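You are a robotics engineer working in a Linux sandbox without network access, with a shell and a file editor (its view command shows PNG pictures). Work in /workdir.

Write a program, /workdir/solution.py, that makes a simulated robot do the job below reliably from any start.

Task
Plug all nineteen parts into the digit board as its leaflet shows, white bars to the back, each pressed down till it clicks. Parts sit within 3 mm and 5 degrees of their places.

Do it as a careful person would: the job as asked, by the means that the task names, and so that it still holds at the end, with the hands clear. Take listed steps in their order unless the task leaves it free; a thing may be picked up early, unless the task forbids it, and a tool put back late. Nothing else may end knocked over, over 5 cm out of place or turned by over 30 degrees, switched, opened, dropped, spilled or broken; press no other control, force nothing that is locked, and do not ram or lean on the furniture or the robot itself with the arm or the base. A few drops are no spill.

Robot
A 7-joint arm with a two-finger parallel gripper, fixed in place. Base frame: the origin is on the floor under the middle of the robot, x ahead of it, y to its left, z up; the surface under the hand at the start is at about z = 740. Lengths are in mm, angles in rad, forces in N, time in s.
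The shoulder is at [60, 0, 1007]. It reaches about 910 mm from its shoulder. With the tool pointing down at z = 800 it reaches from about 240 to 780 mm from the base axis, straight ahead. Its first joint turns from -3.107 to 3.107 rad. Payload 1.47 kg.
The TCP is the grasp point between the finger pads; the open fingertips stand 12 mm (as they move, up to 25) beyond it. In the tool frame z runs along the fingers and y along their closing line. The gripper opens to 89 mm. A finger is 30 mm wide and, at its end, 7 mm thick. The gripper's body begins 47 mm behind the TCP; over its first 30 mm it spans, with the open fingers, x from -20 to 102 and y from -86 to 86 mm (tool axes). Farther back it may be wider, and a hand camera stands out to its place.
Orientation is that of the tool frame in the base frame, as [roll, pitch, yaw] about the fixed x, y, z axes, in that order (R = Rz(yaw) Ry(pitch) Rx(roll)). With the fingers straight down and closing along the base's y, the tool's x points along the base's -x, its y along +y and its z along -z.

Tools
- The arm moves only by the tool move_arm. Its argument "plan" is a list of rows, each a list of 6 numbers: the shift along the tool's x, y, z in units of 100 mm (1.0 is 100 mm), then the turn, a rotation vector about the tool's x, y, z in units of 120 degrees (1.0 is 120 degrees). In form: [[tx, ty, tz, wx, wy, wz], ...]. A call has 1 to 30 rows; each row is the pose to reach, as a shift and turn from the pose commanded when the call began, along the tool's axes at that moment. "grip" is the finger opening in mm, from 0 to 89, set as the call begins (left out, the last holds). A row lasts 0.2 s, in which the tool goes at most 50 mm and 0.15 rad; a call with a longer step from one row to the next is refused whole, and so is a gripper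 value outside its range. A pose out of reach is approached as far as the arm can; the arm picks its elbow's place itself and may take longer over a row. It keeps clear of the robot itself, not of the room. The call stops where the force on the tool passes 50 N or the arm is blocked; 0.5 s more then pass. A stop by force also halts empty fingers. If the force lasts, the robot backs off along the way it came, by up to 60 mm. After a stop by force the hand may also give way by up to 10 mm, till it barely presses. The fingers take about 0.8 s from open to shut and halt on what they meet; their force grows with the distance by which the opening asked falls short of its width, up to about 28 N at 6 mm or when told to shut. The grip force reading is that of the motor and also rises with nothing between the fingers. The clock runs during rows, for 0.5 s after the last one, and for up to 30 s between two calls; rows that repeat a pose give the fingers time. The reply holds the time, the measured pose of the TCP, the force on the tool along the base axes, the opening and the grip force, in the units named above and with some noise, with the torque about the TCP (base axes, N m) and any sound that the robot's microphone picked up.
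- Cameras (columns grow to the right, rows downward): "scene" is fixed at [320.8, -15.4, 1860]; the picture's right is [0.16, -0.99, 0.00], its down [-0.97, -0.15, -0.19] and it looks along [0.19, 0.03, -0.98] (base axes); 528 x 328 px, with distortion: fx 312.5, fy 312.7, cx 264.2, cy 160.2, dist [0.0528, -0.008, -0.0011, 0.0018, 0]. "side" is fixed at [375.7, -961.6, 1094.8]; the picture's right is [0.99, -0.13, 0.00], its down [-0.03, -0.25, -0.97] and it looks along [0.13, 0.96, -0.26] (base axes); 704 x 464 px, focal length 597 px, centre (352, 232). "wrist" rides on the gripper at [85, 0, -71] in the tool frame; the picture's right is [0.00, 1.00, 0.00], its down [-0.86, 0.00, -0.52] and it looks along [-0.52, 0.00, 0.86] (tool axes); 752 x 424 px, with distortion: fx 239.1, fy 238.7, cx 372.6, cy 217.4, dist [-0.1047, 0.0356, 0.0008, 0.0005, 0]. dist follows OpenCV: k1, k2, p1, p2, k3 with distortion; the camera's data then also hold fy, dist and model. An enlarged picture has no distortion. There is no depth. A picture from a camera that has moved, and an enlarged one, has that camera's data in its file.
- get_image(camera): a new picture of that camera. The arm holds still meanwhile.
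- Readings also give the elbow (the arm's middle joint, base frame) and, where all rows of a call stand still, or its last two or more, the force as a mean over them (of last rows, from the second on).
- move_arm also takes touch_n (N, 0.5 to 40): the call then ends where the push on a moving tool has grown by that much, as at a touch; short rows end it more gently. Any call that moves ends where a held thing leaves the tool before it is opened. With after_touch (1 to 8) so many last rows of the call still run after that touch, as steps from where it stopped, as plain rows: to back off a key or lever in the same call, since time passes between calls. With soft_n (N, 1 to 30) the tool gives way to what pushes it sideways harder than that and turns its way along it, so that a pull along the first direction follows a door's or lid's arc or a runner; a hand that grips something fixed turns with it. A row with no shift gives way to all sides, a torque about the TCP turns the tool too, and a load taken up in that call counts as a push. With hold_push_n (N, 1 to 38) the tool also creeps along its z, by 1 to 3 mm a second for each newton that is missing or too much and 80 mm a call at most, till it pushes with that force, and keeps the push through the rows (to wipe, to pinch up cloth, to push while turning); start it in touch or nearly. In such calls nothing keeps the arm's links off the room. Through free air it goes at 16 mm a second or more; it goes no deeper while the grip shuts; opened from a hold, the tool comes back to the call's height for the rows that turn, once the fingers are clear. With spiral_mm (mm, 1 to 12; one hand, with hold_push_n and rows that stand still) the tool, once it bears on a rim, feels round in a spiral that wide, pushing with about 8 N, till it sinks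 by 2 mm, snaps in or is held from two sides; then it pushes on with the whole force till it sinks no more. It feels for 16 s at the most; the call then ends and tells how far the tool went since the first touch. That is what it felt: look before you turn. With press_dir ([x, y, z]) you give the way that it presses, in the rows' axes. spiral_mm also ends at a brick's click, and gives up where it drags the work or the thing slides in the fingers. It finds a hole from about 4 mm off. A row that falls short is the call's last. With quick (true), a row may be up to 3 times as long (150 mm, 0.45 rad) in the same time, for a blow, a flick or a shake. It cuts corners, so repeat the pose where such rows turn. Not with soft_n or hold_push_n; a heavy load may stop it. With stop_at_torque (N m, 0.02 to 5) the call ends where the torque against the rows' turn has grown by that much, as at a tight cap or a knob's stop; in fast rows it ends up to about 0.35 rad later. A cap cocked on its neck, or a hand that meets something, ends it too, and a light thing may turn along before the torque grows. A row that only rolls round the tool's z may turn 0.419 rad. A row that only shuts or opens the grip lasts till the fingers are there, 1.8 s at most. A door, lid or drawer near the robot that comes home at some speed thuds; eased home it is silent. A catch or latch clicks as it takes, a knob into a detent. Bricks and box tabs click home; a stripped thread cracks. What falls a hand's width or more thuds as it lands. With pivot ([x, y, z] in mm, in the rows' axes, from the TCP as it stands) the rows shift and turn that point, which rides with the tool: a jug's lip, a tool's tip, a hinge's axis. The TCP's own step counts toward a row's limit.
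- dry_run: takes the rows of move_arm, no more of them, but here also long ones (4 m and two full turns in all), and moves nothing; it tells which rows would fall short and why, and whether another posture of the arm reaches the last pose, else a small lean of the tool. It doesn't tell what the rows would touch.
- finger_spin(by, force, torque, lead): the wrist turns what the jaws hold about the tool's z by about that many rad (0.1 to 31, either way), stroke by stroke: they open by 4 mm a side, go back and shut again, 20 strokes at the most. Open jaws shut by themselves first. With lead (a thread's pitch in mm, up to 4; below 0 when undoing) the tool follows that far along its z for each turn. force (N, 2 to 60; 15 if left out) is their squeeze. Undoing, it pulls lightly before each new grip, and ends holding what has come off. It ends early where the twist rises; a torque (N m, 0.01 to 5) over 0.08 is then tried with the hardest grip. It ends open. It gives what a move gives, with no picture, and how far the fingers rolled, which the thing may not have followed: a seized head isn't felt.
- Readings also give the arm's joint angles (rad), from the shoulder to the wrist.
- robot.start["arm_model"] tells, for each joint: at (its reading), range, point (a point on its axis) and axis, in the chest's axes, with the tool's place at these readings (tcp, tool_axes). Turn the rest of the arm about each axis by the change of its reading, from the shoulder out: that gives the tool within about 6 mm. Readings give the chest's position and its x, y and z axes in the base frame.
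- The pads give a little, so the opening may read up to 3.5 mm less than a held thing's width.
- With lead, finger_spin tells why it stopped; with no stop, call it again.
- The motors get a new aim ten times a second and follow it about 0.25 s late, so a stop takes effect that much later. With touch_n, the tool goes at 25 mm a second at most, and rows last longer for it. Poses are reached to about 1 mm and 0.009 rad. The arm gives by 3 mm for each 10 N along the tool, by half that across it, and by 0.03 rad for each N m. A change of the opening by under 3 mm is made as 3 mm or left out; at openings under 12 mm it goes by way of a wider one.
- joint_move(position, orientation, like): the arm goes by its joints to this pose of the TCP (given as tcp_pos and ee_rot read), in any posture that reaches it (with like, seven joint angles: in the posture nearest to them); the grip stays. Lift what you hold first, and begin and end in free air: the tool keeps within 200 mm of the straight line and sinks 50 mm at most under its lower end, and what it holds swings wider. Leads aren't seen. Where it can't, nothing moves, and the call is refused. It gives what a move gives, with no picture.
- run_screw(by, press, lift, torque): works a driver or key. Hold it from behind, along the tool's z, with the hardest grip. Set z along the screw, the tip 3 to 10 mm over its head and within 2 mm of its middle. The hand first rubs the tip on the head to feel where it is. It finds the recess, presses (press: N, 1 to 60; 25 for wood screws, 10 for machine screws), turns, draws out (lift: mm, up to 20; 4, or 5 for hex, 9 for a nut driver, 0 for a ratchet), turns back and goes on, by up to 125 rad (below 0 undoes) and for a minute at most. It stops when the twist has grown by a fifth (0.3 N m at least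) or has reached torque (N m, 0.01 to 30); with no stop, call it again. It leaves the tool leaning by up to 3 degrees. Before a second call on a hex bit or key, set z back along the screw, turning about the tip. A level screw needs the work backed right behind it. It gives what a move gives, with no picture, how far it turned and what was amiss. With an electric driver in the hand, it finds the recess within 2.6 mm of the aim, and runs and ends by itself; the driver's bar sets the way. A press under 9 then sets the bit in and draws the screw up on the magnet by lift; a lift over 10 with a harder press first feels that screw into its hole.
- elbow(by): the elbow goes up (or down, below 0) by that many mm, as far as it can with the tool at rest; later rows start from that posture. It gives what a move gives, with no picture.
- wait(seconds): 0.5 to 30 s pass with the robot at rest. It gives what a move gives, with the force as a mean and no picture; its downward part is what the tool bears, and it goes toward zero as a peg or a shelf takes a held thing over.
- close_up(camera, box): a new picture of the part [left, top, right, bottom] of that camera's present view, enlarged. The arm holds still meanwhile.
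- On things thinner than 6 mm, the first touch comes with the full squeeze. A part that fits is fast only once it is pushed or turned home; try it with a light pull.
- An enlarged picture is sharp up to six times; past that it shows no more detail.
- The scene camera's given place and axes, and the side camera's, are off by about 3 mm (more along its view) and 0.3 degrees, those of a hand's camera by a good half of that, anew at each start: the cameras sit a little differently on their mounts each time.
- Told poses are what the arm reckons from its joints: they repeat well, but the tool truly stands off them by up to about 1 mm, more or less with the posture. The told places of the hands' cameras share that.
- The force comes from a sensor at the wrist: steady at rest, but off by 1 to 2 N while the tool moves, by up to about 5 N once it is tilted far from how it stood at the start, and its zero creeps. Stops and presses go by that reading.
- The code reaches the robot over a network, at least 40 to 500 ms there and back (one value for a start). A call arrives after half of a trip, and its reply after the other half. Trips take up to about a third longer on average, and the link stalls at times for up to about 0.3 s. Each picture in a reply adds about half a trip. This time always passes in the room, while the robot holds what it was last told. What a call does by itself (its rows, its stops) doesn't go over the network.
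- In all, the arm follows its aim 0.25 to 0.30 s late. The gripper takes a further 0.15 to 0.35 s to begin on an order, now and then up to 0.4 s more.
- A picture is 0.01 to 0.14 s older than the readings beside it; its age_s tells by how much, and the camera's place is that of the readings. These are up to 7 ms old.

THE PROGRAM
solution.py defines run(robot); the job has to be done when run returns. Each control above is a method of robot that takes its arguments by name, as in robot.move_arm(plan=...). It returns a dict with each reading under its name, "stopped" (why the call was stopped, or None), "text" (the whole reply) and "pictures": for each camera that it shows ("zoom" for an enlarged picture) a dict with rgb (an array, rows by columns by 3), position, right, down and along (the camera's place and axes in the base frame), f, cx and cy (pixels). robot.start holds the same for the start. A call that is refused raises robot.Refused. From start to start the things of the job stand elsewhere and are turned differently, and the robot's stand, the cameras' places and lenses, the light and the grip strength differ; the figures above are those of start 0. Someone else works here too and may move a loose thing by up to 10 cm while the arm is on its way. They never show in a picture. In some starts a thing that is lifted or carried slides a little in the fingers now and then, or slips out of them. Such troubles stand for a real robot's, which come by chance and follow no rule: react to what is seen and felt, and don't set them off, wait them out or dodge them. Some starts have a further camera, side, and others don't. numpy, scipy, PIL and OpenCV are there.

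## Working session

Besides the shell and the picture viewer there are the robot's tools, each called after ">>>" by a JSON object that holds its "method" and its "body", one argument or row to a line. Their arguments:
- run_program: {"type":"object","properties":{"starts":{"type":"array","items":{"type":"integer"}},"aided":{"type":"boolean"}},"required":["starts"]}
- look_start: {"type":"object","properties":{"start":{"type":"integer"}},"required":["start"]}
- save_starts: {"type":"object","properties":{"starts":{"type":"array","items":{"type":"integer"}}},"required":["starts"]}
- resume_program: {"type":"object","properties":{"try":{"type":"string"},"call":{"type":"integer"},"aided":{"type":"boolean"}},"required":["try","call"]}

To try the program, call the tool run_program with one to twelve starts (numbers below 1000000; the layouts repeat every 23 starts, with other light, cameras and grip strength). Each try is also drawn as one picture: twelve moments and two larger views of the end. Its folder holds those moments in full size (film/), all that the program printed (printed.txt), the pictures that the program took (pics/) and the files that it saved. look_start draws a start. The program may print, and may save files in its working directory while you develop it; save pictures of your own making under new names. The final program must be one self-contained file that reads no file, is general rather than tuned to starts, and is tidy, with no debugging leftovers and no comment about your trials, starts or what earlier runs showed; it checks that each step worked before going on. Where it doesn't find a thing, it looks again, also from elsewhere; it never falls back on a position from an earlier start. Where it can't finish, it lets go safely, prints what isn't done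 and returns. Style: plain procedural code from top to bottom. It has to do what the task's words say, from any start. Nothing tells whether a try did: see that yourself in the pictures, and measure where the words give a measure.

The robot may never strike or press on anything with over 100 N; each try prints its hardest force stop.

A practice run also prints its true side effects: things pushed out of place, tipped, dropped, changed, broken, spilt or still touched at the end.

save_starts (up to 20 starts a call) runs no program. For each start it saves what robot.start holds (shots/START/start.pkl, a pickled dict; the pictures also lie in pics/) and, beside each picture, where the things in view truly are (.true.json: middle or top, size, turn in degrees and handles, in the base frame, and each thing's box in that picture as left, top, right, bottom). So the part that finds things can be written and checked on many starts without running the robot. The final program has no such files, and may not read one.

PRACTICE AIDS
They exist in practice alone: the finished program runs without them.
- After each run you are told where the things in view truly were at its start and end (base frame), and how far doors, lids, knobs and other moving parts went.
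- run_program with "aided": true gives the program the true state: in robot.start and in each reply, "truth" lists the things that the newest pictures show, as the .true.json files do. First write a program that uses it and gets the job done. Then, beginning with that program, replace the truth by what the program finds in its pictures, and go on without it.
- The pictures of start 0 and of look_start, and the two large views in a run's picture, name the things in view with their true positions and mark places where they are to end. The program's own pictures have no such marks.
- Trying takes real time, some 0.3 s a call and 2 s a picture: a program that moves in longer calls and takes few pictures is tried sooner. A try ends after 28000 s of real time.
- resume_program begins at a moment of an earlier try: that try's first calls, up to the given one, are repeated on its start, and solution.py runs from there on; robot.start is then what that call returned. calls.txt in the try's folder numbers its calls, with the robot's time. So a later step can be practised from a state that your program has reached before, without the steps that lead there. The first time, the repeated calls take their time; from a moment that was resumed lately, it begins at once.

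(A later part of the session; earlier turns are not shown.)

```bash
cd /workdir; cat src/30_fit.py src/40_arm.py
```

```text
# ---------------------------------------------------------------- the pose of a part

@lru_cache(None)
def face_samples(kind):
    """Points on the body where it shows its own colour, with normals and shares of a typical view's area."""
    (_, low, high), (_, top_low, top_high) = part_boxes(kind)[:2]
    points, normals, areas = box_faces(low, high, max(4.0, (high - low).max() / 12), inset=True)
    bare = ~((points >= top_low - 0.5) & (points <= top_high + 0.5)).all(1)
    if is_large(kind):
        bare &= (normals[:, 2] < 1) | (points[:, 0] < high[0] - 8)
    return points[bare], normals[bare], 4 * areas[bare] / areas.sum()


@lru_cache(None)
def edge_samples(kind):
    """Points along the body's rounded edges, with the normals of the two faces that meet there."""
    _, low, high = part_boxes(kind)[0]
    rows = []
    for along, first, second in product(range(3), (-1, 1), (-1, 1)):
        one, two = first * np.eye(3)[(along + 1) % 3], second * np.eye(3)[(along + 2) % 3]
        corner = np.where(one + two > 0, high - BEVEL, low + BEVEL)
        for corner[along] in np.arange(low[along] + 2, high[along] - 1.9, max(1.5, (high - low).max() / 40)):
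            rows.append((*corner, *one, *two))
    return np.hsplit(np.array(rows), 3)


def coverage(kind, poses, views):
    """For each pose, how much of the body is seen in its own colour, and how much in another."""
    points, normals, areas = face_samples(kind)
    points, facets = np.vstack([points.T, np.ones(len(points))]).astype(np.float32), (normals.T * areas).astype(np.float32)
    right, wrong = np.zeros((2, len(poses)))
    for view in views:
        local = (np.linalg.inv(view.frame) @ poses)[:, :3]
        sight = np.einsum("nij,ni->nj", local[:, :, :3], -unit(local @ np.append(body_middle(kind), 1)))
        weights = np.maximum(sight.astype(np.float32) @ facets, 0)
        lens = np.array([[view.focal, 0, view.centre[0]], [0, view.focal, view.centre[1]], [0, 0, 1]])
        u, v, depth = (np.swapaxes(lens @ local, 0, 1).astype(np.float32).reshape(-1, 4) @ points).reshape(3, len(poses), -1)
        u, v = u / depth, v / depth
        seen = depth < cv2.remap(view.depth, u / 2, v / 2, cv2.INTER_NEAREST)
        colour = cv2.remap(colour_map(view, kind), u, v, cv2.INTER_LINEAR) * seen
        right += (weights * colour).sum(1)
        wrong += (weights * (np.float32(0.9) * seen + np.float32(0.1) - colour)).sum(1)
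    return right / len(views), wrong / len(views)


def best_covers(kind, poses, views, spread, keep=20, rounds=8):
    """Improves the most promising poses by ever smaller random steps; the best come first."""
    poses = poses[np.argsort(np.subtract(*coverage(kind, poses, views)))[-keep:]]
    for scale in np.geomspace(1, 0.25, rounds):
        steps = dice.normal(size=(len(poses), 12, 6)) * spread * scale
        steps[:, 0] = 0
        tries = nudged(poses[:, None], steps, body_middle(kind))
        scores = np.subtract(*coverage(kind, tries.reshape(-1, 4, 4), views)).reshape(len(poses), -1)
        poses = tries[np.arange(len(poses)), scores.argmax(1)]
    return poses[np.argsort(-scores.max(1))]


def outline(kind, frame, view):
    """Points on the body's visible edges: place, direction across the edge, and whether on the silhouette."""
    corners, one, two = edge_samples(kind)
    eye = view.frame[:3, 3]
    sight = unit(carry(np.linalg.inv(frame), eye) - corners)
    a, b = (one * sight).sum(1, keepdims=True), (two * sight).sum(1, keepdims=True)
    outer, inner = a * b <= 0, np.minimum(a, b) > 0.06
    across = unit(np.where(outer, abs(b) * one + abs(a) * two, b * one - a * two))
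    points = corners + BEVEL * np.where(outer, across, unit(one + two))
    placed, (_, low, high) = carry(frame, points), part_boxes(kind)[1]
    seen = (outer | inner)[:, 0] & in_picture(view, project(view, placed), 4)
    seen &= ~hidden(placed, eye, view.screens + [box(frame, low + (-1, -1, 0.5), high + (1, 1, 0.5))])
    return points[seen], across[seen], outer[seen, 0]


def profiles(kind, frame, view, reach):
    """Across each outline point, at offsets up to reach mm: the picture's slope, and how well the colours suit an edge."""
    points, across, outer = outline(kind, frame, view)
    pixels = project(view, carry(frame, points))
    per_mm = (project(view, carry(frame, points + 0.1 * across)) - pixels) * 10
    scale = view.focal / length(frame[:3, 3] - view.frame[:3, 3])
    step = max(0.1, 0.5 / scale)
    wide = int(round(max(0.7, 2 / scale) / step))
    offsets = np.arange(-int(reach / step) - wide - 1, int(reach / step) + wide + 2) * step
    lines = pixels[:, None] + per_mm[:, None] * offsets[:, None]
    colours, inside = np.exp(sample(log_colour(view), lines) / 2), sample(colour_map(view, kind), lines)
    slope = length(colours[:, wide + 1:1 - wide] - colours[:, wide - 1:-1 - wide]) / (step * scale)
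    before, after = inside[:, :-2 * wide], inside[:, 2 * wide:]
    suits = np.where(outer[:, None], (before + 0.1) * (1.2 - after), np.minimum(before, after) + 0.1)
    return points, across, outer, offsets[wide:-wide], slope, np.minimum(suits, 1)


def refine(kind, frame, views, slack=(5, 5, 5, 0.3, 0.3, 0.3), reaches=(2.5, 2.0, 1.5, 1.0, 0.8)):
    """Moves the pose till the outline lies on the pictures' edges.

    slack tells how far it may be off: along and about each of its axes, or as a covariance matrix.
    """
    middle, moved = body_middle(kind), np.zeros(6)
    stiffness = np.linalg.inv(slack if np.ndim(slack) == 2 else np.diag(np.square(slack)))
    for reach in reaches:
        normal, pull = stiffness.copy(), -stiffness @ moved
        for view in views:
            points, across, outer, offsets, slope, suits = profiles(kind, frame, view, reach)
            index = np.arange(len(points))
            best = np.argmax((slope * suits * np.exp(-(offsets / reach) ** 2))[:, 1:-1], 1) + 1
            a, b, c = slope[index, best - 1], slope[index, best], slope[index, best + 1]
            found = offsets[best] + (offsets[1] - offsets[0]) * np.clip((a - c) / np.minimum(2 * (a - 2 * b + c), -1e-9), -1, 1)
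            weights = np.clip(b * suits[index, best] / 0.03, 0, 1) ** 2 * np.where(outer, 1, 0.5)
            weights = weights / (1 + (found / (0.4 * reach)) ** 2) ** 2 / 0.4 ** 2
            jacobian = np.hstack([across, np.cross(points - middle, across)])
            normal += jacobian.T * weights @ jacobian
            pull += jacobian.T @ (weights * found)
        step = np.linalg.solve(normal, pull)
        frame, moved = nudged(frame, step, middle), moved + step
    return frame


def edge_support(kind, frame, views):
    """What share of the outline lies on crisp edges, as opposed to plain surfaces and soft shadows."""
    hits, count = 0.0, 10.0
    for view in views:
        pixel = length(frame[:3, 3] - view.frame[:3, 3]) / view.focal
        tolerance = max(0.4, pixel)
        _, _, outer, offsets, slope, suits = profiles(kind, frame, view, tolerance + 3 * pixel)
        peak = ((slope - 1.5 * np.minimum(slope[:, :1], slope[:, -1:])) * np.sqrt(suits))[:, abs(offsets) <= tolerance].max(1)
        crisp = np.clip(peak / 0.008, 0, 1) * (abs(offsets[(slope * suits).argmax(1)]) < tolerance + pixel)
        weights = np.where(outer, 1, 0.5)
        hits, count = hits + weights @ crisp, count + weights.sum()
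    return hits / count


def marks_seen(kind, frame, views):
    """From -1 to 1, how well the pins, and the white bar, resistor or button, show where this pose has them."""
    (size_x, _, size_z), pins, top = KINDS[kind]
    shafts = carry(frame, [(x, y, -z) for x, y in pins for z in (3, 5, 7, 9, 11)])
    if is_large(kind):
        crown = carry(frame, [(size_x / 2 - 5, y, size_z + 0.1) for y in range(-14, 15, 2)])
    else:
        crown = carry(frame, [(0, y, size_z + top[3] + 0.1) for y in range(-4, 5, 2)])
    total, count = 0.0, 2.0
    for view in views:
        eye, screens = view.frame[:3, 3], view.screens + part_boxes(kind, frame)[:1 + is_large(kind)]
        across = np.cross(unit(shafts - eye), frame[:3, 2])
        lines = project(view, shafts[:, None] + unit(across)[:, None] * np.array([-3.6, -1.4, -0.7, 0, 0.7, 1.4, 3.6])[:, None])
        light = sample(log_colour(view), lines).mean(-1)
        left, right = light[:, 1:-1] - light[:, :1], light[:, 1:-1] - light[:, -1:]
        ridge = np.maximum(np.minimum(left, right), 0.6 * np.minimum(-left, -right)).max(1)
        weights = length(across) * (in_picture(view, lines[:, 3]) & ~hidden(shafts, eye, screens))
        total, count = total + weights @ (np.clip(ridge / 0.1, 0, 2) - 1), count + weights.sum()
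        pixels = project(view, crown)
        shown = sample(colour_map(view, "bar"), pixels) if is_large(kind) else 1 - sample(colour_map(view, kind), pixels)
        weights = (top[3] > 1) * (in_picture(view, pixels) & ~hidden(crown, eye, screens)) * max(unit(eye - crown[0]) @ frame[:3, 2], 0)
        total, count = total + weights @ (2 * shown - 1), count + weights.sum()
    return total / count


def agreement(kind, frame, views):
    """What share of a part's visible body has its colour at this pose, and how much of it is visible."""
    right, wrong = np.ravel(coverage(kind, frame[None], views))
    return right / (right + wrong + 0.02), right + wrong


def graded(kind, frame, views, others):
    """A part at this pose, with a grade for how well it suits the pictures and rests on what is there."""
    ground = boxes_near(frame[:3, 3], fixed_boxes(), 70)
    surface = carry(frame, part_skin(kind))
    solid = surface[part_skin(kind)[:, 2] >= 0] if frame[2, 2] > 0.85 else surface
    sunk, afloat = -distance_to(solid, ground).min(), distance_to(surface, ground + others).min()
    fill, support, marks = agreement(kind, frame, views)[0], edge_support(kind, frame, views), marks_seen(kind, frame, views)
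    quality = fill + support + 0.4 * marks - 0.08 * max(sunk - 2, afloat - 2, 0)
    return SimpleNamespace(kind=kind, frame=frame, middle=carry(frame, body_middle(kind)), quality=quality, failures=[], dbg=(fill, support, marks, sunk))


def laid_flat(kind, frame, views):
    """The nearest pose with a face level, resting on the table or the board if it is about to."""
    axis = np.sign(frame[2, :3]) * (abs(frame[2, :3]) == abs(frame[2, :3]).max())
    frame = nudged(frame, np.r_[0, 0, 0, np.cross(axis, frame[2, :3])], body_middle(kind))
    gap = min(bench.table + np.array([0, BOARD_HEIGHT]) - carry(frame, part_skin(kind))[:, 2].min(), key=abs)
    rests = abs(gap) < 2.5
    slack = np.r_[np.where(rests * axis, 0.01, 2), np.where(axis, 0.05, 1e-4)]
    return refine(kind, shifted(frame, rests * gap * UP), views, slack, (1.0, 0.8))


def judged(kind, frame, views, others):
    """The part that a rough pose leads to, once refined and turned the way that its marks show."""
    for _ in range(3):
        frame, before = refine(kind, frame, views, reaches=(2.5, 2.5, 2.0, 1.5)), frame
        if length(frame[:3, 3] - before[:3, 3]) + 0.3 * angle_between(frame, before) < 2:
            break
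    twists = np.pi * (np.eye(4, 3, -1) if is_large(kind) else np.outer(np.arange(0, 4, 1 if kind == "green" else 2) / 2, (0, 1, 0)))
    flips = [refine(kind, flip, views, (2, 2, 2, 0.04, 0.04, 0.04), (1.5, 1.0, 0.8))
             for flip in nudged(frame, np.hstack([0 * twists, twists]), body_middle(kind))]
    part = max((graded(kind, flip, views, others) for flip in flips), key=lambda part: part.quality)
    if abs(part.frame[2, :3]).max() > np.cos(np.radians(5)):
        flat = graded(kind, laid_flat(kind, part.frame, views), views, others)
        if flat.quality > part.quality - 0.06:
            return flat
    return part


def rough_poses(kind, seed, views):
    """Poses at which a part near a point covers its colour in the views: a flat one, then any others."""
    sight = unit(sum(unit(view.frame[:3, 3] - seed) for view in views))
    spread = np.repeat([4.0 if is_large(kind) else 2.0, 0.12], 3)

    def scattered(rotations):
        heights = dice.uniform(bench.table + 5, max(seed[2], bench.table + 22) + 8, len(rotations))
        middles = seed + np.outer((heights - seed[2]) / sight[2], sight) + dice.normal(size=(len(heights), 3)) * spread[:3]
        return pose(rotations, middles - rotations @ body_middle(kind))

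    resting = np.eye(3) if is_large(kind) else turn("y", 90)
    flat = scattered(turn("z", np.arange(0.0, 360, 1)) @ resting)
    yield best_covers(kind, flat, views, spread * (1, 1, 1, *abs(resting[2])), keep=6)[0]
    anyhow = best_covers(kind, scattered(Rotation.random(1000, random_state=dice).as_matrix()), views, spread, keep=36)
    distinct = []
    for frame in best_covers(kind, anyhow, views, spread / 2, keep=20):
        if all(abs(frame[:3, :3].T @ other[:3, :3]).trace() < 2.93 for other in distinct):
            distinct.append(frame)
            yield frame


def fit_part(kind, seed, views, others, guess=None):
    """The likeliest part near a point; the search ends early where the answer is clear either way."""
    options = [] if guess is None else [judged(kind, guess, views, others)]
    poses = rough_poses(kind, seed, views)
    for hopeless in (-9, -9, 0.6, 0.9, 1.0, 1.1, 1.1):
        best = max((part.quality for part in options), default=0)
        frame = next(poses, None) if hopeless < best < SURE else None
        if frame is None:
            break
        options.append(judged(kind, frame, views, others))
    return max(options, key=lambda part: part.quality)


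def seeds_of(kind, points, share):
    """The middles of the lumps of a part's size in a grid of votes, the clearest first."""
    size = 13 if is_large(kind) else 4
    level = ndimage.uniform_filter(share, (size, size, 1))
    level -= 0.5 * ndimage.uniform_filter(share, (size + 16, size + 16, 1)) + 0.01 * np.arange(share.shape[2])
    peaks = (level == ndimage.maximum_filter(level, (size + 1, size + 1, 11))) & (level > (0.12 if is_large(kind) else 0.25))
    return points[peaks][np.argsort(-level[peaks])][:8 + 2 * sum(kind == place[0] for place in PLACES)]


def find_parts(views, low, high, kinds, guesses, others):
    """The parts of these kinds that the views show between two corners, trying the guesses first.

    The others are known parts, which are not looked for.
    """
    parts, doubtful = [], []

    def claimed():
        known = bench.plugged + [(part.kind, part.frame) for part in others + parts]
        return [solid for kind, frame in known for solid in part_boxes(kind, frame)[:2]]

    def consider(kind, seed, guess=None):
        near = facing(views, seed, fixed_boxes(), claimed()) if distance_to(seed, claimed()) > 3 else []
        if len(near) > 1:
            part = fit_part(kind, seed, near, claimed(), guess)
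            if part.quality > POSSIBLE and distance_to(part.middle, claimed()) > 3:
                (parts if part.quality > LIKELY else doubtful).append(part)

    for old in guesses:
        consider(old.kind, old.middle, old.frame)
    axes = np.arange(low[0], high[0], 4.0), np.arange(low[1], high[1], 4.0), bench.table + np.array([7, 14, 22, 31, 42, 54])
    points = np.stack(np.meshgrid(*axes, indexing="ij"), -1)
    shares, counts = vote(views, points, kinds, fixed_boxes()[1:], claimed())
    for kind, share in zip(kinds, shares * (counts > 1)):
        for seed in seeds_of(kind, points, share):
            consider(kind, seed)
    for part in sorted(doubtful, key=lambda part: -part.quality):
        if distance_to(part.middle, claimed()) > 5:
            parts.append(part)
    return parts


# ---------------------------------------------------------------- the arm

def learn_arm(robot):
    start, model = robot.start, robot.start["arm_model"]
    chest = pose(squared_up(start["chest axes"]), start["chest position"])
    arm.robot, arm.at, arm.held, arm.asked = robot, np.array(model["at"]), None, start["width"]
    arm.low, arm.high = np.transpose(model["range"]) + [[0.15], [-0.15]]
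    arm.points, arm.axes = carry(chest, model["point"]), unit(np.array(model["axis"]) @ chest[:3, :3].T)
    arm.tool = chest @ pose(squared_up(model["tool_axes"]), model["tcp"])
    note(start)
    arm.aim, arm.lens = arm.pose, start["pictures"]["wrist"]
    arm.camera_offset, arm.camera_error = np.zeros(3), np.eye(4)
    arm.camera = np.linalg.inv(arm.pose) @ make_view(arm.lens).told


def note(reply):
    arm.pose = pose(Rotation.from_euler("xyz", reply["ee_rot"]).as_matrix(), reply["tcp_pos"])
    arm.angles, arm.width = np.array(reply["joint angles"]), reply["width"]


def command(control, target, **arguments):
    """Runs one move, keeps track of the commanded pose, and notices a part that has left the fingers."""
    try:
        reply = control(**arguments)
    except arm.robot.Refused as refusal:
        raise Refusal(f"a move was refused: {refusal}") from None
    note(reply)
    arm.aim = arm.pose if reply["stopped"] or length(arm.pose[:3, 3] - target[:3, 3]) > 1.5 else target
    if arm.held and (abs(arm.width - arm.held.width) > 2.5 or "left the tool" in (reply["stopped"] or "")):
        arm.held, bench.stale = None, True
        raise Setback("the part slipped")
    return reply


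def chain(angles):
    """For a stack of postures: the tool's poses, and a point on each joint's axis with its direction."""
    frames, points, axes = pose(position=np.zeros((len(angles), 3))), [], []
    for point, axis, change in zip(arm.points, arm.axes, (angles - arm.at).T):
        points.append(carry(frames, point))
        axes.append(frames[:, :3, :3] @ axis)
        frames = nudged(frames, np.outer(change, [0, 0, 0, *axis]), point)
    return frames @ arm.tool, np.stack(points, 1), np.stack(axes, 1)


def from_stand(points):
    return length(points[..., :2] - arm.points[0, :2])


def solve_angles(targets, angles):
    """Postures near the given ones that reach the targets with the elbow up, and their strain (infinite if none)."""
    angles, freedom = np.array(angles, float), np.array([1, 1, 0.03, 1, 1, 1, 1])
    reached, active = np.zeros(len(angles), bool), np.arange(len(angles))
    for _ in range(25):
        frames, points, axes = chain(angles[active])
        twist = Rotation.from_matrix(targets[active, :3, :3] @ np.swapaxes(frames[:, :3, :3], 1, 2)).as_rotvec()
        errors = np.hstack([(targets[active, :3, 3] - frames[:, :3, 3]) / 300, twist])
        rates = np.concatenate([np.cross(axes, frames[:, None, :3, 3] - points) / 300, axes], 2)
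        weighted = rates * freedom[:, None]
        steps = weighted @ np.linalg.solve(np.swapaxes(rates, 1, 2) @ weighted + 2e-4 * np.eye(6), errors[..., None])
        steps = steps[..., 0] * 0.5 / np.maximum(abs(steps).max(1), 0.5)
        angles[active] = np.clip(angles[active] + steps, arm.low, arm.high)
        reached[active] = abs(errors).max(1) < 1e-3
        active = active[~reached[active]]
        if not len(active):
            break
    frames, points, _ = chain(angles)
    stretch, room = length(points[:, 5] - arm.points[1]), np.minimum(angles - arm.low, arm.high - angles)
    leeway = np.minimum(from_stand(carry(frames, hand_skin(50, 300))).min(1), stretch - 60)
    strain = (0.2 * abs(angles[:, 4]) + 2 * abs(angles[:, 2]) + 3 * np.maximum(0.25 - room, 0).sum(1)
              + np.maximum(stretch - 600, 0) / 30 + np.maximum(215 - leeway, 0) / 25)
    possible = reached & (leeway > 160) & (stretch < 642) & (points[:, 5, 2] > bench.table + 95)
    return angles, np.where(possible, strain, np.inf)


def postures(targets):
    """The most comfortable posture for each target, and its strain."""
    seeds = np.array([[0, 0, 0, 1.2, roll, bend, 0] for roll, bend in ((0, 1.2), (0, -0.8), (1.5, 1.0), (-1.5, 1.0))])
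    goals, angles = np.repeat(targets, len(seeds), 0), np.tile(seeds, (len(targets), 1))
    wrists = carry(goals, (0, 0, -250)) - arm.points[1]
    angles[:, 0] = np.arctan2(wrists[:, 1], wrists[:, 0])
    left = np.swapaxes(chain(angles)[0], 1, 2)[:, :3, :3] @ goals[:, :3, :3]
    angles[:, 6] = np.arctan2(left[:, 1, 0] - left[:, 0, 1], left[:, 0, 0] + left[:, 1, 1])
    angles, strain = solve_angles(goals, np.clip(angles, arm.low, arm.high))
    best = np.arange(len(targets)) * len(seeds) + strain.reshape(len(targets), -1).argmin(1)
    return angles[best], strain[best]


@lru_cache(None)
def hand_skin(width, spacing):
    return skin(hand_boxes(width), spacing)


@lru_cache(None)
def finger_skin(width, spacing):
    return skin(finger_boxes(width), spacing)


def moving_points():
    """Points all over the hand and what it holds, in the tool's frame."""
    width = round(arm.width)
    held = [carry(arm.held.frame, part_skin(arm.held.kind))] if arm.held else []
    return np.vstack([hand_skin(width, 30), finger_skin(width, 30)] + held)


def raised(tools, points):
    """The poses straight above at which these points of the tool are high enough for a swing."""
    lift = np.maximum(bench.table + SWING_HEIGHT - carry(tools, points)[..., 2].min(-1), 0)
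    return shifted(tools, lift[..., None] * UP)


def reaching(tools, points):
    """Postures above some poses from which the arm can glide down to them, and the strain of that."""
    angles, strain = postures(raised(tools, points))
    return angles, np.maximum(strain, solve_angles(tools, angles)[1])


def glide(target, pace=40.0, **options):
    """A straight move of the tool, pace mm to a row; tells whether it was stopped."""
    way = np.linalg.inv(arm.aim) @ target
    shift, twist = way[:3, 3], Rotation.from_matrix(way[:3, :3]).as_rotvec()
    count = int(min(30, 1 + max(length(shift) / pace, length(twist) / 0.1)))
    rows = np.outer(np.arange(1, count + 1) / count, np.r_[shift / 100, np.degrees(twist) / 120])
    stopped = command(arm.robot.move_arm, target, plan=rows.tolist(), **options)["stopped"]
    if "touch_n" not in options and (stopped or length(arm.pose[:3, 3] - target[:3, 3]) > 8):
        raise Setback("the hand didn't get where it was sent")
    return bool(stopped)


def set_grip(width):
    if abs(width - arm.asked) > 1:
        arm.asked = float(np.clip(width, 0, 89))
        command(arm.robot.move_arm, arm.aim, plan=[[0.0] * 6], grip=arm.asked)


def rise(pace=40.0):
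    target = raised(arm.aim, moving_points())
    if target[2, 3] > arm.aim[2, 3] + 1:
        glide(target, pace)


def routes(goal):
    """Lists of postures, the shortest first, by which the joints reach a goal with the hand clear of everything."""
    count, points = 400, moving_points()
    spread = np.linspace(0, 1, count)[:, None] * (0.3, 0.5, 0, 0.7, 0.7, 0.7, 0.5)
    vias = np.clip((arm.angles + goal) / 2 + dice.normal(size=(count, 7)) * spread, arm.low, arm.high)
    shares = np.linspace(0, 1, 10)[:, None]
    paths = np.stack([arm.angles + shares * (vias - arm.angles)[:, None], vias[:, None] + shares * (goal - vias)[:, None]], 1)
    tools = chain(paths.reshape(-1, 7))[0].reshape(count, 2, -1, 4, 4)
    places = tools[..., :3, 3]
    costs = length(np.diff(places, axis=2)).sum((1, 2)) + 3 * places[..., 2].max((1, 2)) + 100 * length(vias - vias[0])
    costs[0] -= 400

    def permitted(legs):
        straight = legs[..., :1, :] + np.linspace(0, 1, legs.shape[-2])[:, None] * (legs[..., -1:, :] - legs[..., :1, :])
        sag = np.minimum(legs[..., 0, 2], legs[..., -1, 2]) - legs[..., 2].min(-1)
        return (sag < 40) & (length(legs - straight).max(-1) < 170)

    for index in np.argsort(costs):
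        if permitted(places[index]).all():
            swept = carry(tools[index].reshape(-1, 4, 4), points)
            room = np.min([swept[..., 2] - bench.table - PASSING_HEIGHT, distance_to(swept, bench.leaflets) - 20,
                           from_stand(swept) - 160], (0, 2))
            if room.min() > min(0, room[0] - 2, room[-1] - 2):
                if index == 0 and permitted(places[0].reshape(-1, 3)):
                    yield [goal]
                yield [vias[index], goal]


def swing(target, angles):
    """Moves by the joints to a pose in free air; where the arm refuses a way, it tries others, also from higher up."""
    for attempt in range(8):
        route = next(islice(routes(angles), attempt ** 2, None), [])
        try:
            for posture in route:
                tool = target if posture is angles else chain(posture[None])[0][0]
                place, orientation = tool[:3, 3].tolist(), Rotation.from_matrix(tool[:3, :3]).as_euler("xyz").tolist()
                if command(arm.robot.joint_move, tool, position=place, orientation=orientation, like=posture.tolist())["stopped"]:
                    raise Setback("a swing was stopped")
            if route:
                return
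        except Refusal:
            pass
        if attempt in (3, 5):
            outward = unit(np.r_[arm.aim[:2, 3] - arm.points[0, :2], 0]) * np.clip(380 - from_stand(arm.aim[:3, 3]), -40, 60)
            glide(shifted(arm.aim, outward + 40 * UP))
    raise Setback("no clear way was found")


def travel(target, angles=None):
    """Goes up, swings over by the joints, and glides down to the target."""
    rise()
    if angles is None:
        angles, strain = (result[0] for result in reaching(target[None], moving_points()))
        if not np.isfinite(strain):
            raise Setback("a pose is out of reach")
    above = raised(target, moving_points())
    angles = solve_angles(above[None], angles[None])[0][0]
    if length(arm.aim[:3, 3] - above[:3, 3]) + angle_between(arm.aim, above) > 0.1:
        swing(above, angles)
    if above[2, 3] > target[2, 3] + 0.01:
        glide(target, 25)


# ---------------------------------------------------------------- looking

def photograph(point, half_width):
    """An enlarged picture from the hand's camera round a point; half_width is in pixels of the plain picture."""
    lens = arm.lens
    local = carry(np.linalg.inv(arm.pose @ arm.camera), point)
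    flat = np.clip(local[:2] / max(local[2], 1), -1.3, 1.3)
    bulge = 1 + lens["dist"][0] * (flat @ flat) + lens["dist"][1] * (flat @ flat) ** 2
    size = np.array(np.shape(lens["rgb"])[1::-1])
    half = half_width * size / size[0]
    middle = np.clip(flat * bulge * lens["f"] + (lens["cx"], lens["cy"]), half, size - half)
    corners = [int(value) for value in (*(middle - half), *(middle + half))]
    picture = arm.robot.close_up(camera="wrist", box=corners)["pictures"]["zoom"]
    return make_view(picture, finger_boxes(arm.width, arm.pose))


def viewpoints(point, distance, yaws=(0, -50, 50)):
    """Reachable tool poses with a point well inside the picture: poses, postures, ways to the camera, and strain."""
    bearing = np.degrees(np.arctan2(*(point - arm.points[0])[1::-1]))
    slants = [(0, 0)] + list(product((16, 34), range(0, 360, 45)))
    sights = np.array([turn("z", heading) @ turn("y", slant) @ UP for slant, heading in slants])
    rotations = np.array([turn("z", bearing + yaw) @ turn("y", -tilt) @ DOWN for yaw in yaws for tilt in range(-15, 56, 10)])
    sights, rotations = np.repeat(sights, len(rotations), 0), np.tile(rotations, (len(sights), 1, 1))
    tools = pose(rotations, point + distance * sights - rotations @ arm.camera[:3, 3])
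    local = carry(np.linalg.inv(tools @ arm.camera), point)
    off_centre = length((local[:, :2] / local[:, 2:] + (0, 0.38)) * (0.5, 1))
    placed = carry(tools, moving_points())
    usable = (off_centre < 0.2) & (placed[..., 2].min(1) > bench.table + SWING_HEIGHT)
    usable[usable] = distance_to(placed[usable], bench.leaflets).min(1) > 25
    if not usable.any():
        raise Setback("there is nowhere to look from")
    angles, strain = postures(tools[usable])
    return tools[usable], angles, sights[usable], strain + 2 * off_centre[usable]


def look(point, distance, half_width, costs, yaws=(0, -50, 50)):
    """A picture of a point from the viewpoint that a function of the way to the camera and the posture likes best."""
    tools, angles, sights, strain = viewpoints(point, distance, yaws)
    costs = costs(sights) + 0.3 * strain + 0.1 * length(angles - arm.angles)
    for index in np.argsort(costs)[:3]:
        if np.isfinite(costs[index]):
            try:
                travel(tools[index], angles[index])
                return [photograph(point, half_width)]
            except Setback as setback:
                print(f"Trying another viewpoint: {setback}.")
    return []


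def from_above(sights):
    return 3 * length(sights - UP)
```

```bash
cd /workdir; cat src/50_board.py src/55_survey.py
```

```text
# ---------------------------------------------------------------- the board and the calibration

def dark_spots(view, height, radius=2.1):
    """Pixels in the middle of dark round spots that could be holes in a level surface."""
    size = radius * view.focal / np.linalg.norm(on_level(view, view.centre, height) - view.frame[:3, 3])
    light = view.rgb.max(2)
    disc = cv2.getStructuringElement(cv2.MORPH_ELLIPSE, (2 * int(2.2 * size) + 5,) * 2)
    ground = cv2.morphologyEx(cv2.GaussianBlur(light, (0, 0), 1), cv2.MORPH_CLOSE, disc)
    dark = cv2.GaussianBlur(light, (0, 0), 0.7) < 0.42 * ground
    _, _, stats, middles = cv2.connectedComponentsWithStats(dark.astype(np.uint8))
    width, tall, area = stats[:, 2:].T
    round_ones = (np.maximum(width, tall) < 1.7 * np.minimum(width, tall)) & (area > 0.6 * width * tall)
    return middles[round_ones & (area > 0.8 * size ** 2) & (area < 7 * size ** 2) & in_picture(view, middles, 2 * size)]


def match_pattern(spots, pattern, yaws, tolerance=4.0):
    """The level pose that lays most of the pattern on the spots, and how many that are."""
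    best, tree = (np.eye(4), 0), cKDTree(spots)
    for yaw in yaws:
        turned = pattern @ turn("z", yaw).T
        offsets = (spots[:, None] - turned[::1 + len(pattern) // 6]).reshape(-1, 3)
        distances = tree.query(offsets[:, None] + turned, distance_upper_bound=tolerance)[0]
        counts = np.maximum(1 - (distances / tolerance) ** 4, 0).sum(1)
        if counts.max() > best[1]:
            best = pose(turn("z", yaw), offsets[counts.argmax()]), counts.max()
    return best


def socket_sightings(view, board, tolerance):
    """The sockets that a view shows, and their pixels."""
    pixels = dark_spots(view, board[2, 3])
    distances, nearest = cKDTree(carry(board, SOCKETS)).query(on_level(view, pixels, board[2, 3]))
    return SOCKETS[nearest[distances < tolerance]], pixels[distances < tolerance]


def camera_offset(views):
    """How far the camera's told places are shifted in the base frame against the tool's readings."""
    rows = [np.hstack([view.tool[:3, :3], np.eye(3)]) for view in views] + [np.eye(3, 6, 3) * [[0.1], [0.1], [0.7]]]
    gaps = [view.told[:3, 3] - view.tool[:3, 3] for view in views] + [np.zeros(3)]
    return np.linalg.lstsq(np.vstack(rows), np.concatenate(gaps), rcond=None)[0][3:]


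def calibrate(views, board):
    """Fits the board's pose and the camera's error to the sockets seen from all sides."""
    def placed(values):
        arm.camera_error = nudged(np.eye(4), values[:6])
        for view in views:
            view.frame = corrected(view.told)
        return nudged(board, [*values[6:9], 0, 0, values[9]])

    def misses(values):
        frame = placed(values)
        errors = [(project(view, carry(frame, sockets)) - pixels).ravel() for view, (sockets, pixels) in zip(views, seen)]
        return np.concatenate(errors + [values[:3] / 2, values[3:6] / 0.004])

    values = np.zeros(10)
    for tolerance in (5.0, 2.0):
        frame = placed(values)
        seen = [socket_sightings(view, frame, tolerance) for view in views]
        values = least_squares(misses, values, loss="soft_l1", f_scale=0.5, x_scale="jac").x
    return placed(values)


def paper_white(views):
    """The colour of the board's paper, against which all colours are judged."""
    points = carry(bench.board, [(x, y, 0) for x in range(-100, 101, 5) for y in range(-155, 156, 5)])
    colours = np.vstack([sample(view.rgb, project(view, points))[in_picture(view, project(view, points))] for view in views])
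    colours = colours[colours.max(1) < 248]
    white = np.median(colours[colours.sum(1) > np.percentile(colours.sum(1), 40)], 0)
    return white * 140 / white[1]


def find_board():
    """Looks over the table till the sockets' pattern shows, then measures it from several sides."""
    views, height = [], bench.table + BOARD_HEIGHT
    for x, y in product((580, 430, 700), (50, -200, 300)):
        for view in look(np.array([x, y, height]), 330, 215, from_above, (0,)):
            spots = on_level(view, dark_spots(view, height), height)
            board, count = match_pattern(spots, SOCKETS, np.arange(-40, 40.1, 1.0)) if len(spots) > 20 else (None, 0)
            if count > 22:
                views = [view]
        if views:
            break
    else:
        return False
    for yaw, sight in ((0, (0, 0, 1)), (80, (0, 0.3, 0.95)), (-80, (0, -0.3, 0.95)), (0, (-0.5, 0, 0.85)), (0, (0.4, 0, 0.9))):
        views += look(board[:3, 3], 250, 215, lambda sights: 5 * length(sights - sight), (yaw,))
    arm.camera_offset = camera_offset(views)
    bench.board = calibrate(views, shifted(board, -arm.camera_offset))
    bench.table, bench.white = bench.board[2, 3] - BOARD_HEIGHT, paper_white(views)
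    return True


# ---------------------------------------------------------------- the things on the table

def find_racks(views):
    """The two wooden racks, which lie loose on either side of the board."""
    racks = []
    for side in (-1, 1):
        steps = [(x, side * y, -BOARD_HEIGHT, 0, 0, yaw) for x, y, yaw in
                 product(range(-90, 101, 24), range(230, 370, 20), np.radians(range(-24, 25, 8)))]
        poses = nudged(bench.board, steps)
        near = facing(views, poses[:, :3, 3].mean(0), fixed_boxes()[1:2], size=200, most=4)
        if near:
            frame = best_covers("rack", poses, near, np.array([6, 6, 0, 0, 0, 0.03]), keep=4)[0]
            frame = refine("rack", frame, near, (9, 9, 0.01, 1e-4, 1e-4, 0.1), (10, 8, 5, 3, 2, 1.5))
            racks += [frame] * int(agreement("rack", frame, near)[0] > 0.4)
    return racks


def find_leaflets(views):
    """The leaflets behind the board, found by the bright edge on which each stands; they lean back."""
    xs, ys = np.arange(150.0, 270, 2), np.arange(-560.0, 700, 4)
    points = carry(bench.board, np.stack(np.meshgrid(xs, ys, -BOARD_HEIGHT, indexing="ij"), -1)[:, :, 0])
    steps = np.full((len(views),) + points.shape[:2], np.nan)
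    for step, view in zip(steps, views):
        pixels = project(view, points)
        light = np.where(in_picture(view, pixels), sample(log_colour(view), pixels).min(-1), np.nan)
        step[2:-2] = (light[4:] - light[:-4]) * ndimage.maximum_filter1d(sample(colour_map(view, "paper"), pixels), 3, 0)[4:]
    rise = np.nansum(steps, 0) / np.maximum(np.isfinite(steps).sum(0), 1)
    rise = ndimage.maximum_filter1d(rise, 3, 0)
    runs, count = ndimage.label(ndimage.binary_closing(ndimage.median_filter(rise, (1, 15)) > 0.2, np.ones((1, 17))))
    leaflets = []
    for label in range(1, count + 1):
        rows, columns = np.nonzero(runs == label)
        spot = carry(bench.board, (xs[rows].mean() + 10, ys[columns].mean(), -BOARD_HEIGHT))
        if np.ptp(ys[columns]) > 150 and distance_to(spot, leaflets) > 5:
            slope, foot = np.polyfit(ys[columns], xs[rows], 1)
            frame = bench.board @ pose(turn("z", -np.degrees(slope)) @ turn("y", 22), (foot - 1, 0, -BOARD_HEIGHT))
            leaflets.append(box(frame, (0, ys[columns].min() - 6, -20), (120, ys[columns].max() + 6, 320)))
    return leaflets


def find_clutter(views, low, high):
    """Boxes round whatever else lies on the table."""
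    axes = np.arange(low[0], high[0], 3.0), np.arange(low[1], high[1], 3.0), bench.table + 7
    points = np.stack(np.meshgrid(*axes, indexing="ij"), -1)[:, :, 0]
    known = fixed_boxes()[1:] + [solid for part in bench.parts for solid in part_boxes(part.kind, part.frame)]
    shares, _ = vote(views, points, ["thing"], known)
    blobs, count = ndimage.label(ndimage.binary_opening((shares[0] > 0.7) & (distance_to(points, known) > 4), np.ones((3, 3))))
    boxes = []
    for label in range(1, count + 1):
        middle, size, yaw = cv2.minAreaRect(points[blobs == label][:, :2].astype(np.float32))
        half = np.array(size) / 2 + 3
        if half.max() < 160:
            boxes.append(box(pose(turn("z", yaw), (*middle, bench.table)), (*-half, -20), (*half, 18)))
    return boxes


def survey():
    """Looks over the whole bench and lists what is there."""
    set_grip(89)
    views, jitter = [], dice.uniform(-30, 30, 2)
    for x, ys in ((-260, (-270, 0, 270)), (-110, (380, 125, -125, -380)), (40, (-270, 0, 270)), (180, (380, 125, -125, -380))):
        for y in ys:
            views += look(carry(bench.board, (x + jitter[0], y + jitter[1], -BOARD_HEIGHT)), 340, 215, from_above, (0, -25, 25))
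        if not bench.leaflets and x > 0:
            bench.leaflets = find_leaflets(views)
    read_survey(views)


def read_survey(views):
    low, high = bench.board[:2, 3] - (400, 520), bench.board[:2, 3] + (340, 520)
    bench.leaflets, bench.racks = find_leaflets(views), []
    bench.racks = find_racks(views)
    bench.parts = find_parts(views, low, high, kinds_left(), [part for part in bench.parts if part.quality > LIKELY], [])
    bench.clutter, bench.stale = find_clutter(views, low, high), False


def inspect(part):
    """Measures a part and its neighbours from close by, from two to four sides; gives it anew, or None if it isn't there."""
    set_grip(89)
    point, distance = part.middle, 230 if is_large(part.kind) else 200
    solids = boxes_near(point, fixed_boxes()[1:] + loose_boxes(part), 150)
    samples = point + np.array(list(product((-9, 0, 9), (-9, 0, 9), (-2, 5))))
    views, failures = [], part.failures

    def costs(sights):
        blocked = np.array([hidden(samples, point + distance * sight, solids).mean() for sight in sights])
        if not views:
            return 3 * blocked + from_above(sights)
        apart = length(sights[:, None] - [unit(view.frame[:3, 3] - point) for view in views]).min(1)
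        return 3 * blocked + 5 * np.maximum(0.55 - apart, 0) + dice.uniform(0, 0.2, len(sights))

    for _ in range(4):
        views += look(point, distance, 160 if is_large(part.kind) else 130, costs)
        if len(views) > 1:
            part = read_close_ups(part, point, views)
            if part is None or part.quality > SURE:
                break
    if len(views) < 2:
        failures.append(np.eye(4))
        raise Setback("the part can't be seen from two sides")
    if part:
        part.failures = failures
    return part


def read_close_ups(part, point, views):
    """Brings the list of parts up to date round the point that the views aim at; gives the best one of a part's kind."""
    shown = [old for old in bench.parts if old is part or (length(old.middle - point) < 55 and len(showing(views, old.middle)) > 1)]
    others = [old for old in bench.parts if not any(old is one for one in shown)]
    kinds = [part.kind] + [kind for kind in kinds_left() if kind not in (part.kind, "black")]
    guesses = [part] + [old for old in shown if old is not part and old.quality > LIKELY]
    found = find_parts(views, point[:2] - 60, point[:2] + 60, kinds, guesses, [old for old in others if old.quality > LIKELY])
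    for new, old in product(found, shown):
        if length(new.middle - old.middle) < 15:
            new.failures = old.failures
    bench.parts = found + [old for old in others if all(length(old.middle - new.middle) > 15 for new in found)]
    bench.clutter = [solid for solid in bench.clutter if all(distance_to(new.middle, [solid]) > 4 for new in found)]
    return max((new for new in found if new.kind == part.kind and length(new.middle - point) < 40), default=None,
               key=lambda new: new.quality - length(new.middle - point) / 100)


def kinds_left():
    plugged = [kind for kind, _ in bench.plugged]
    wanted = [place[0] for place in PLACES]
    return [kind for kind in dict.fromkeys(wanted) if wanted.count(kind) > plugged.count(kind)]
```

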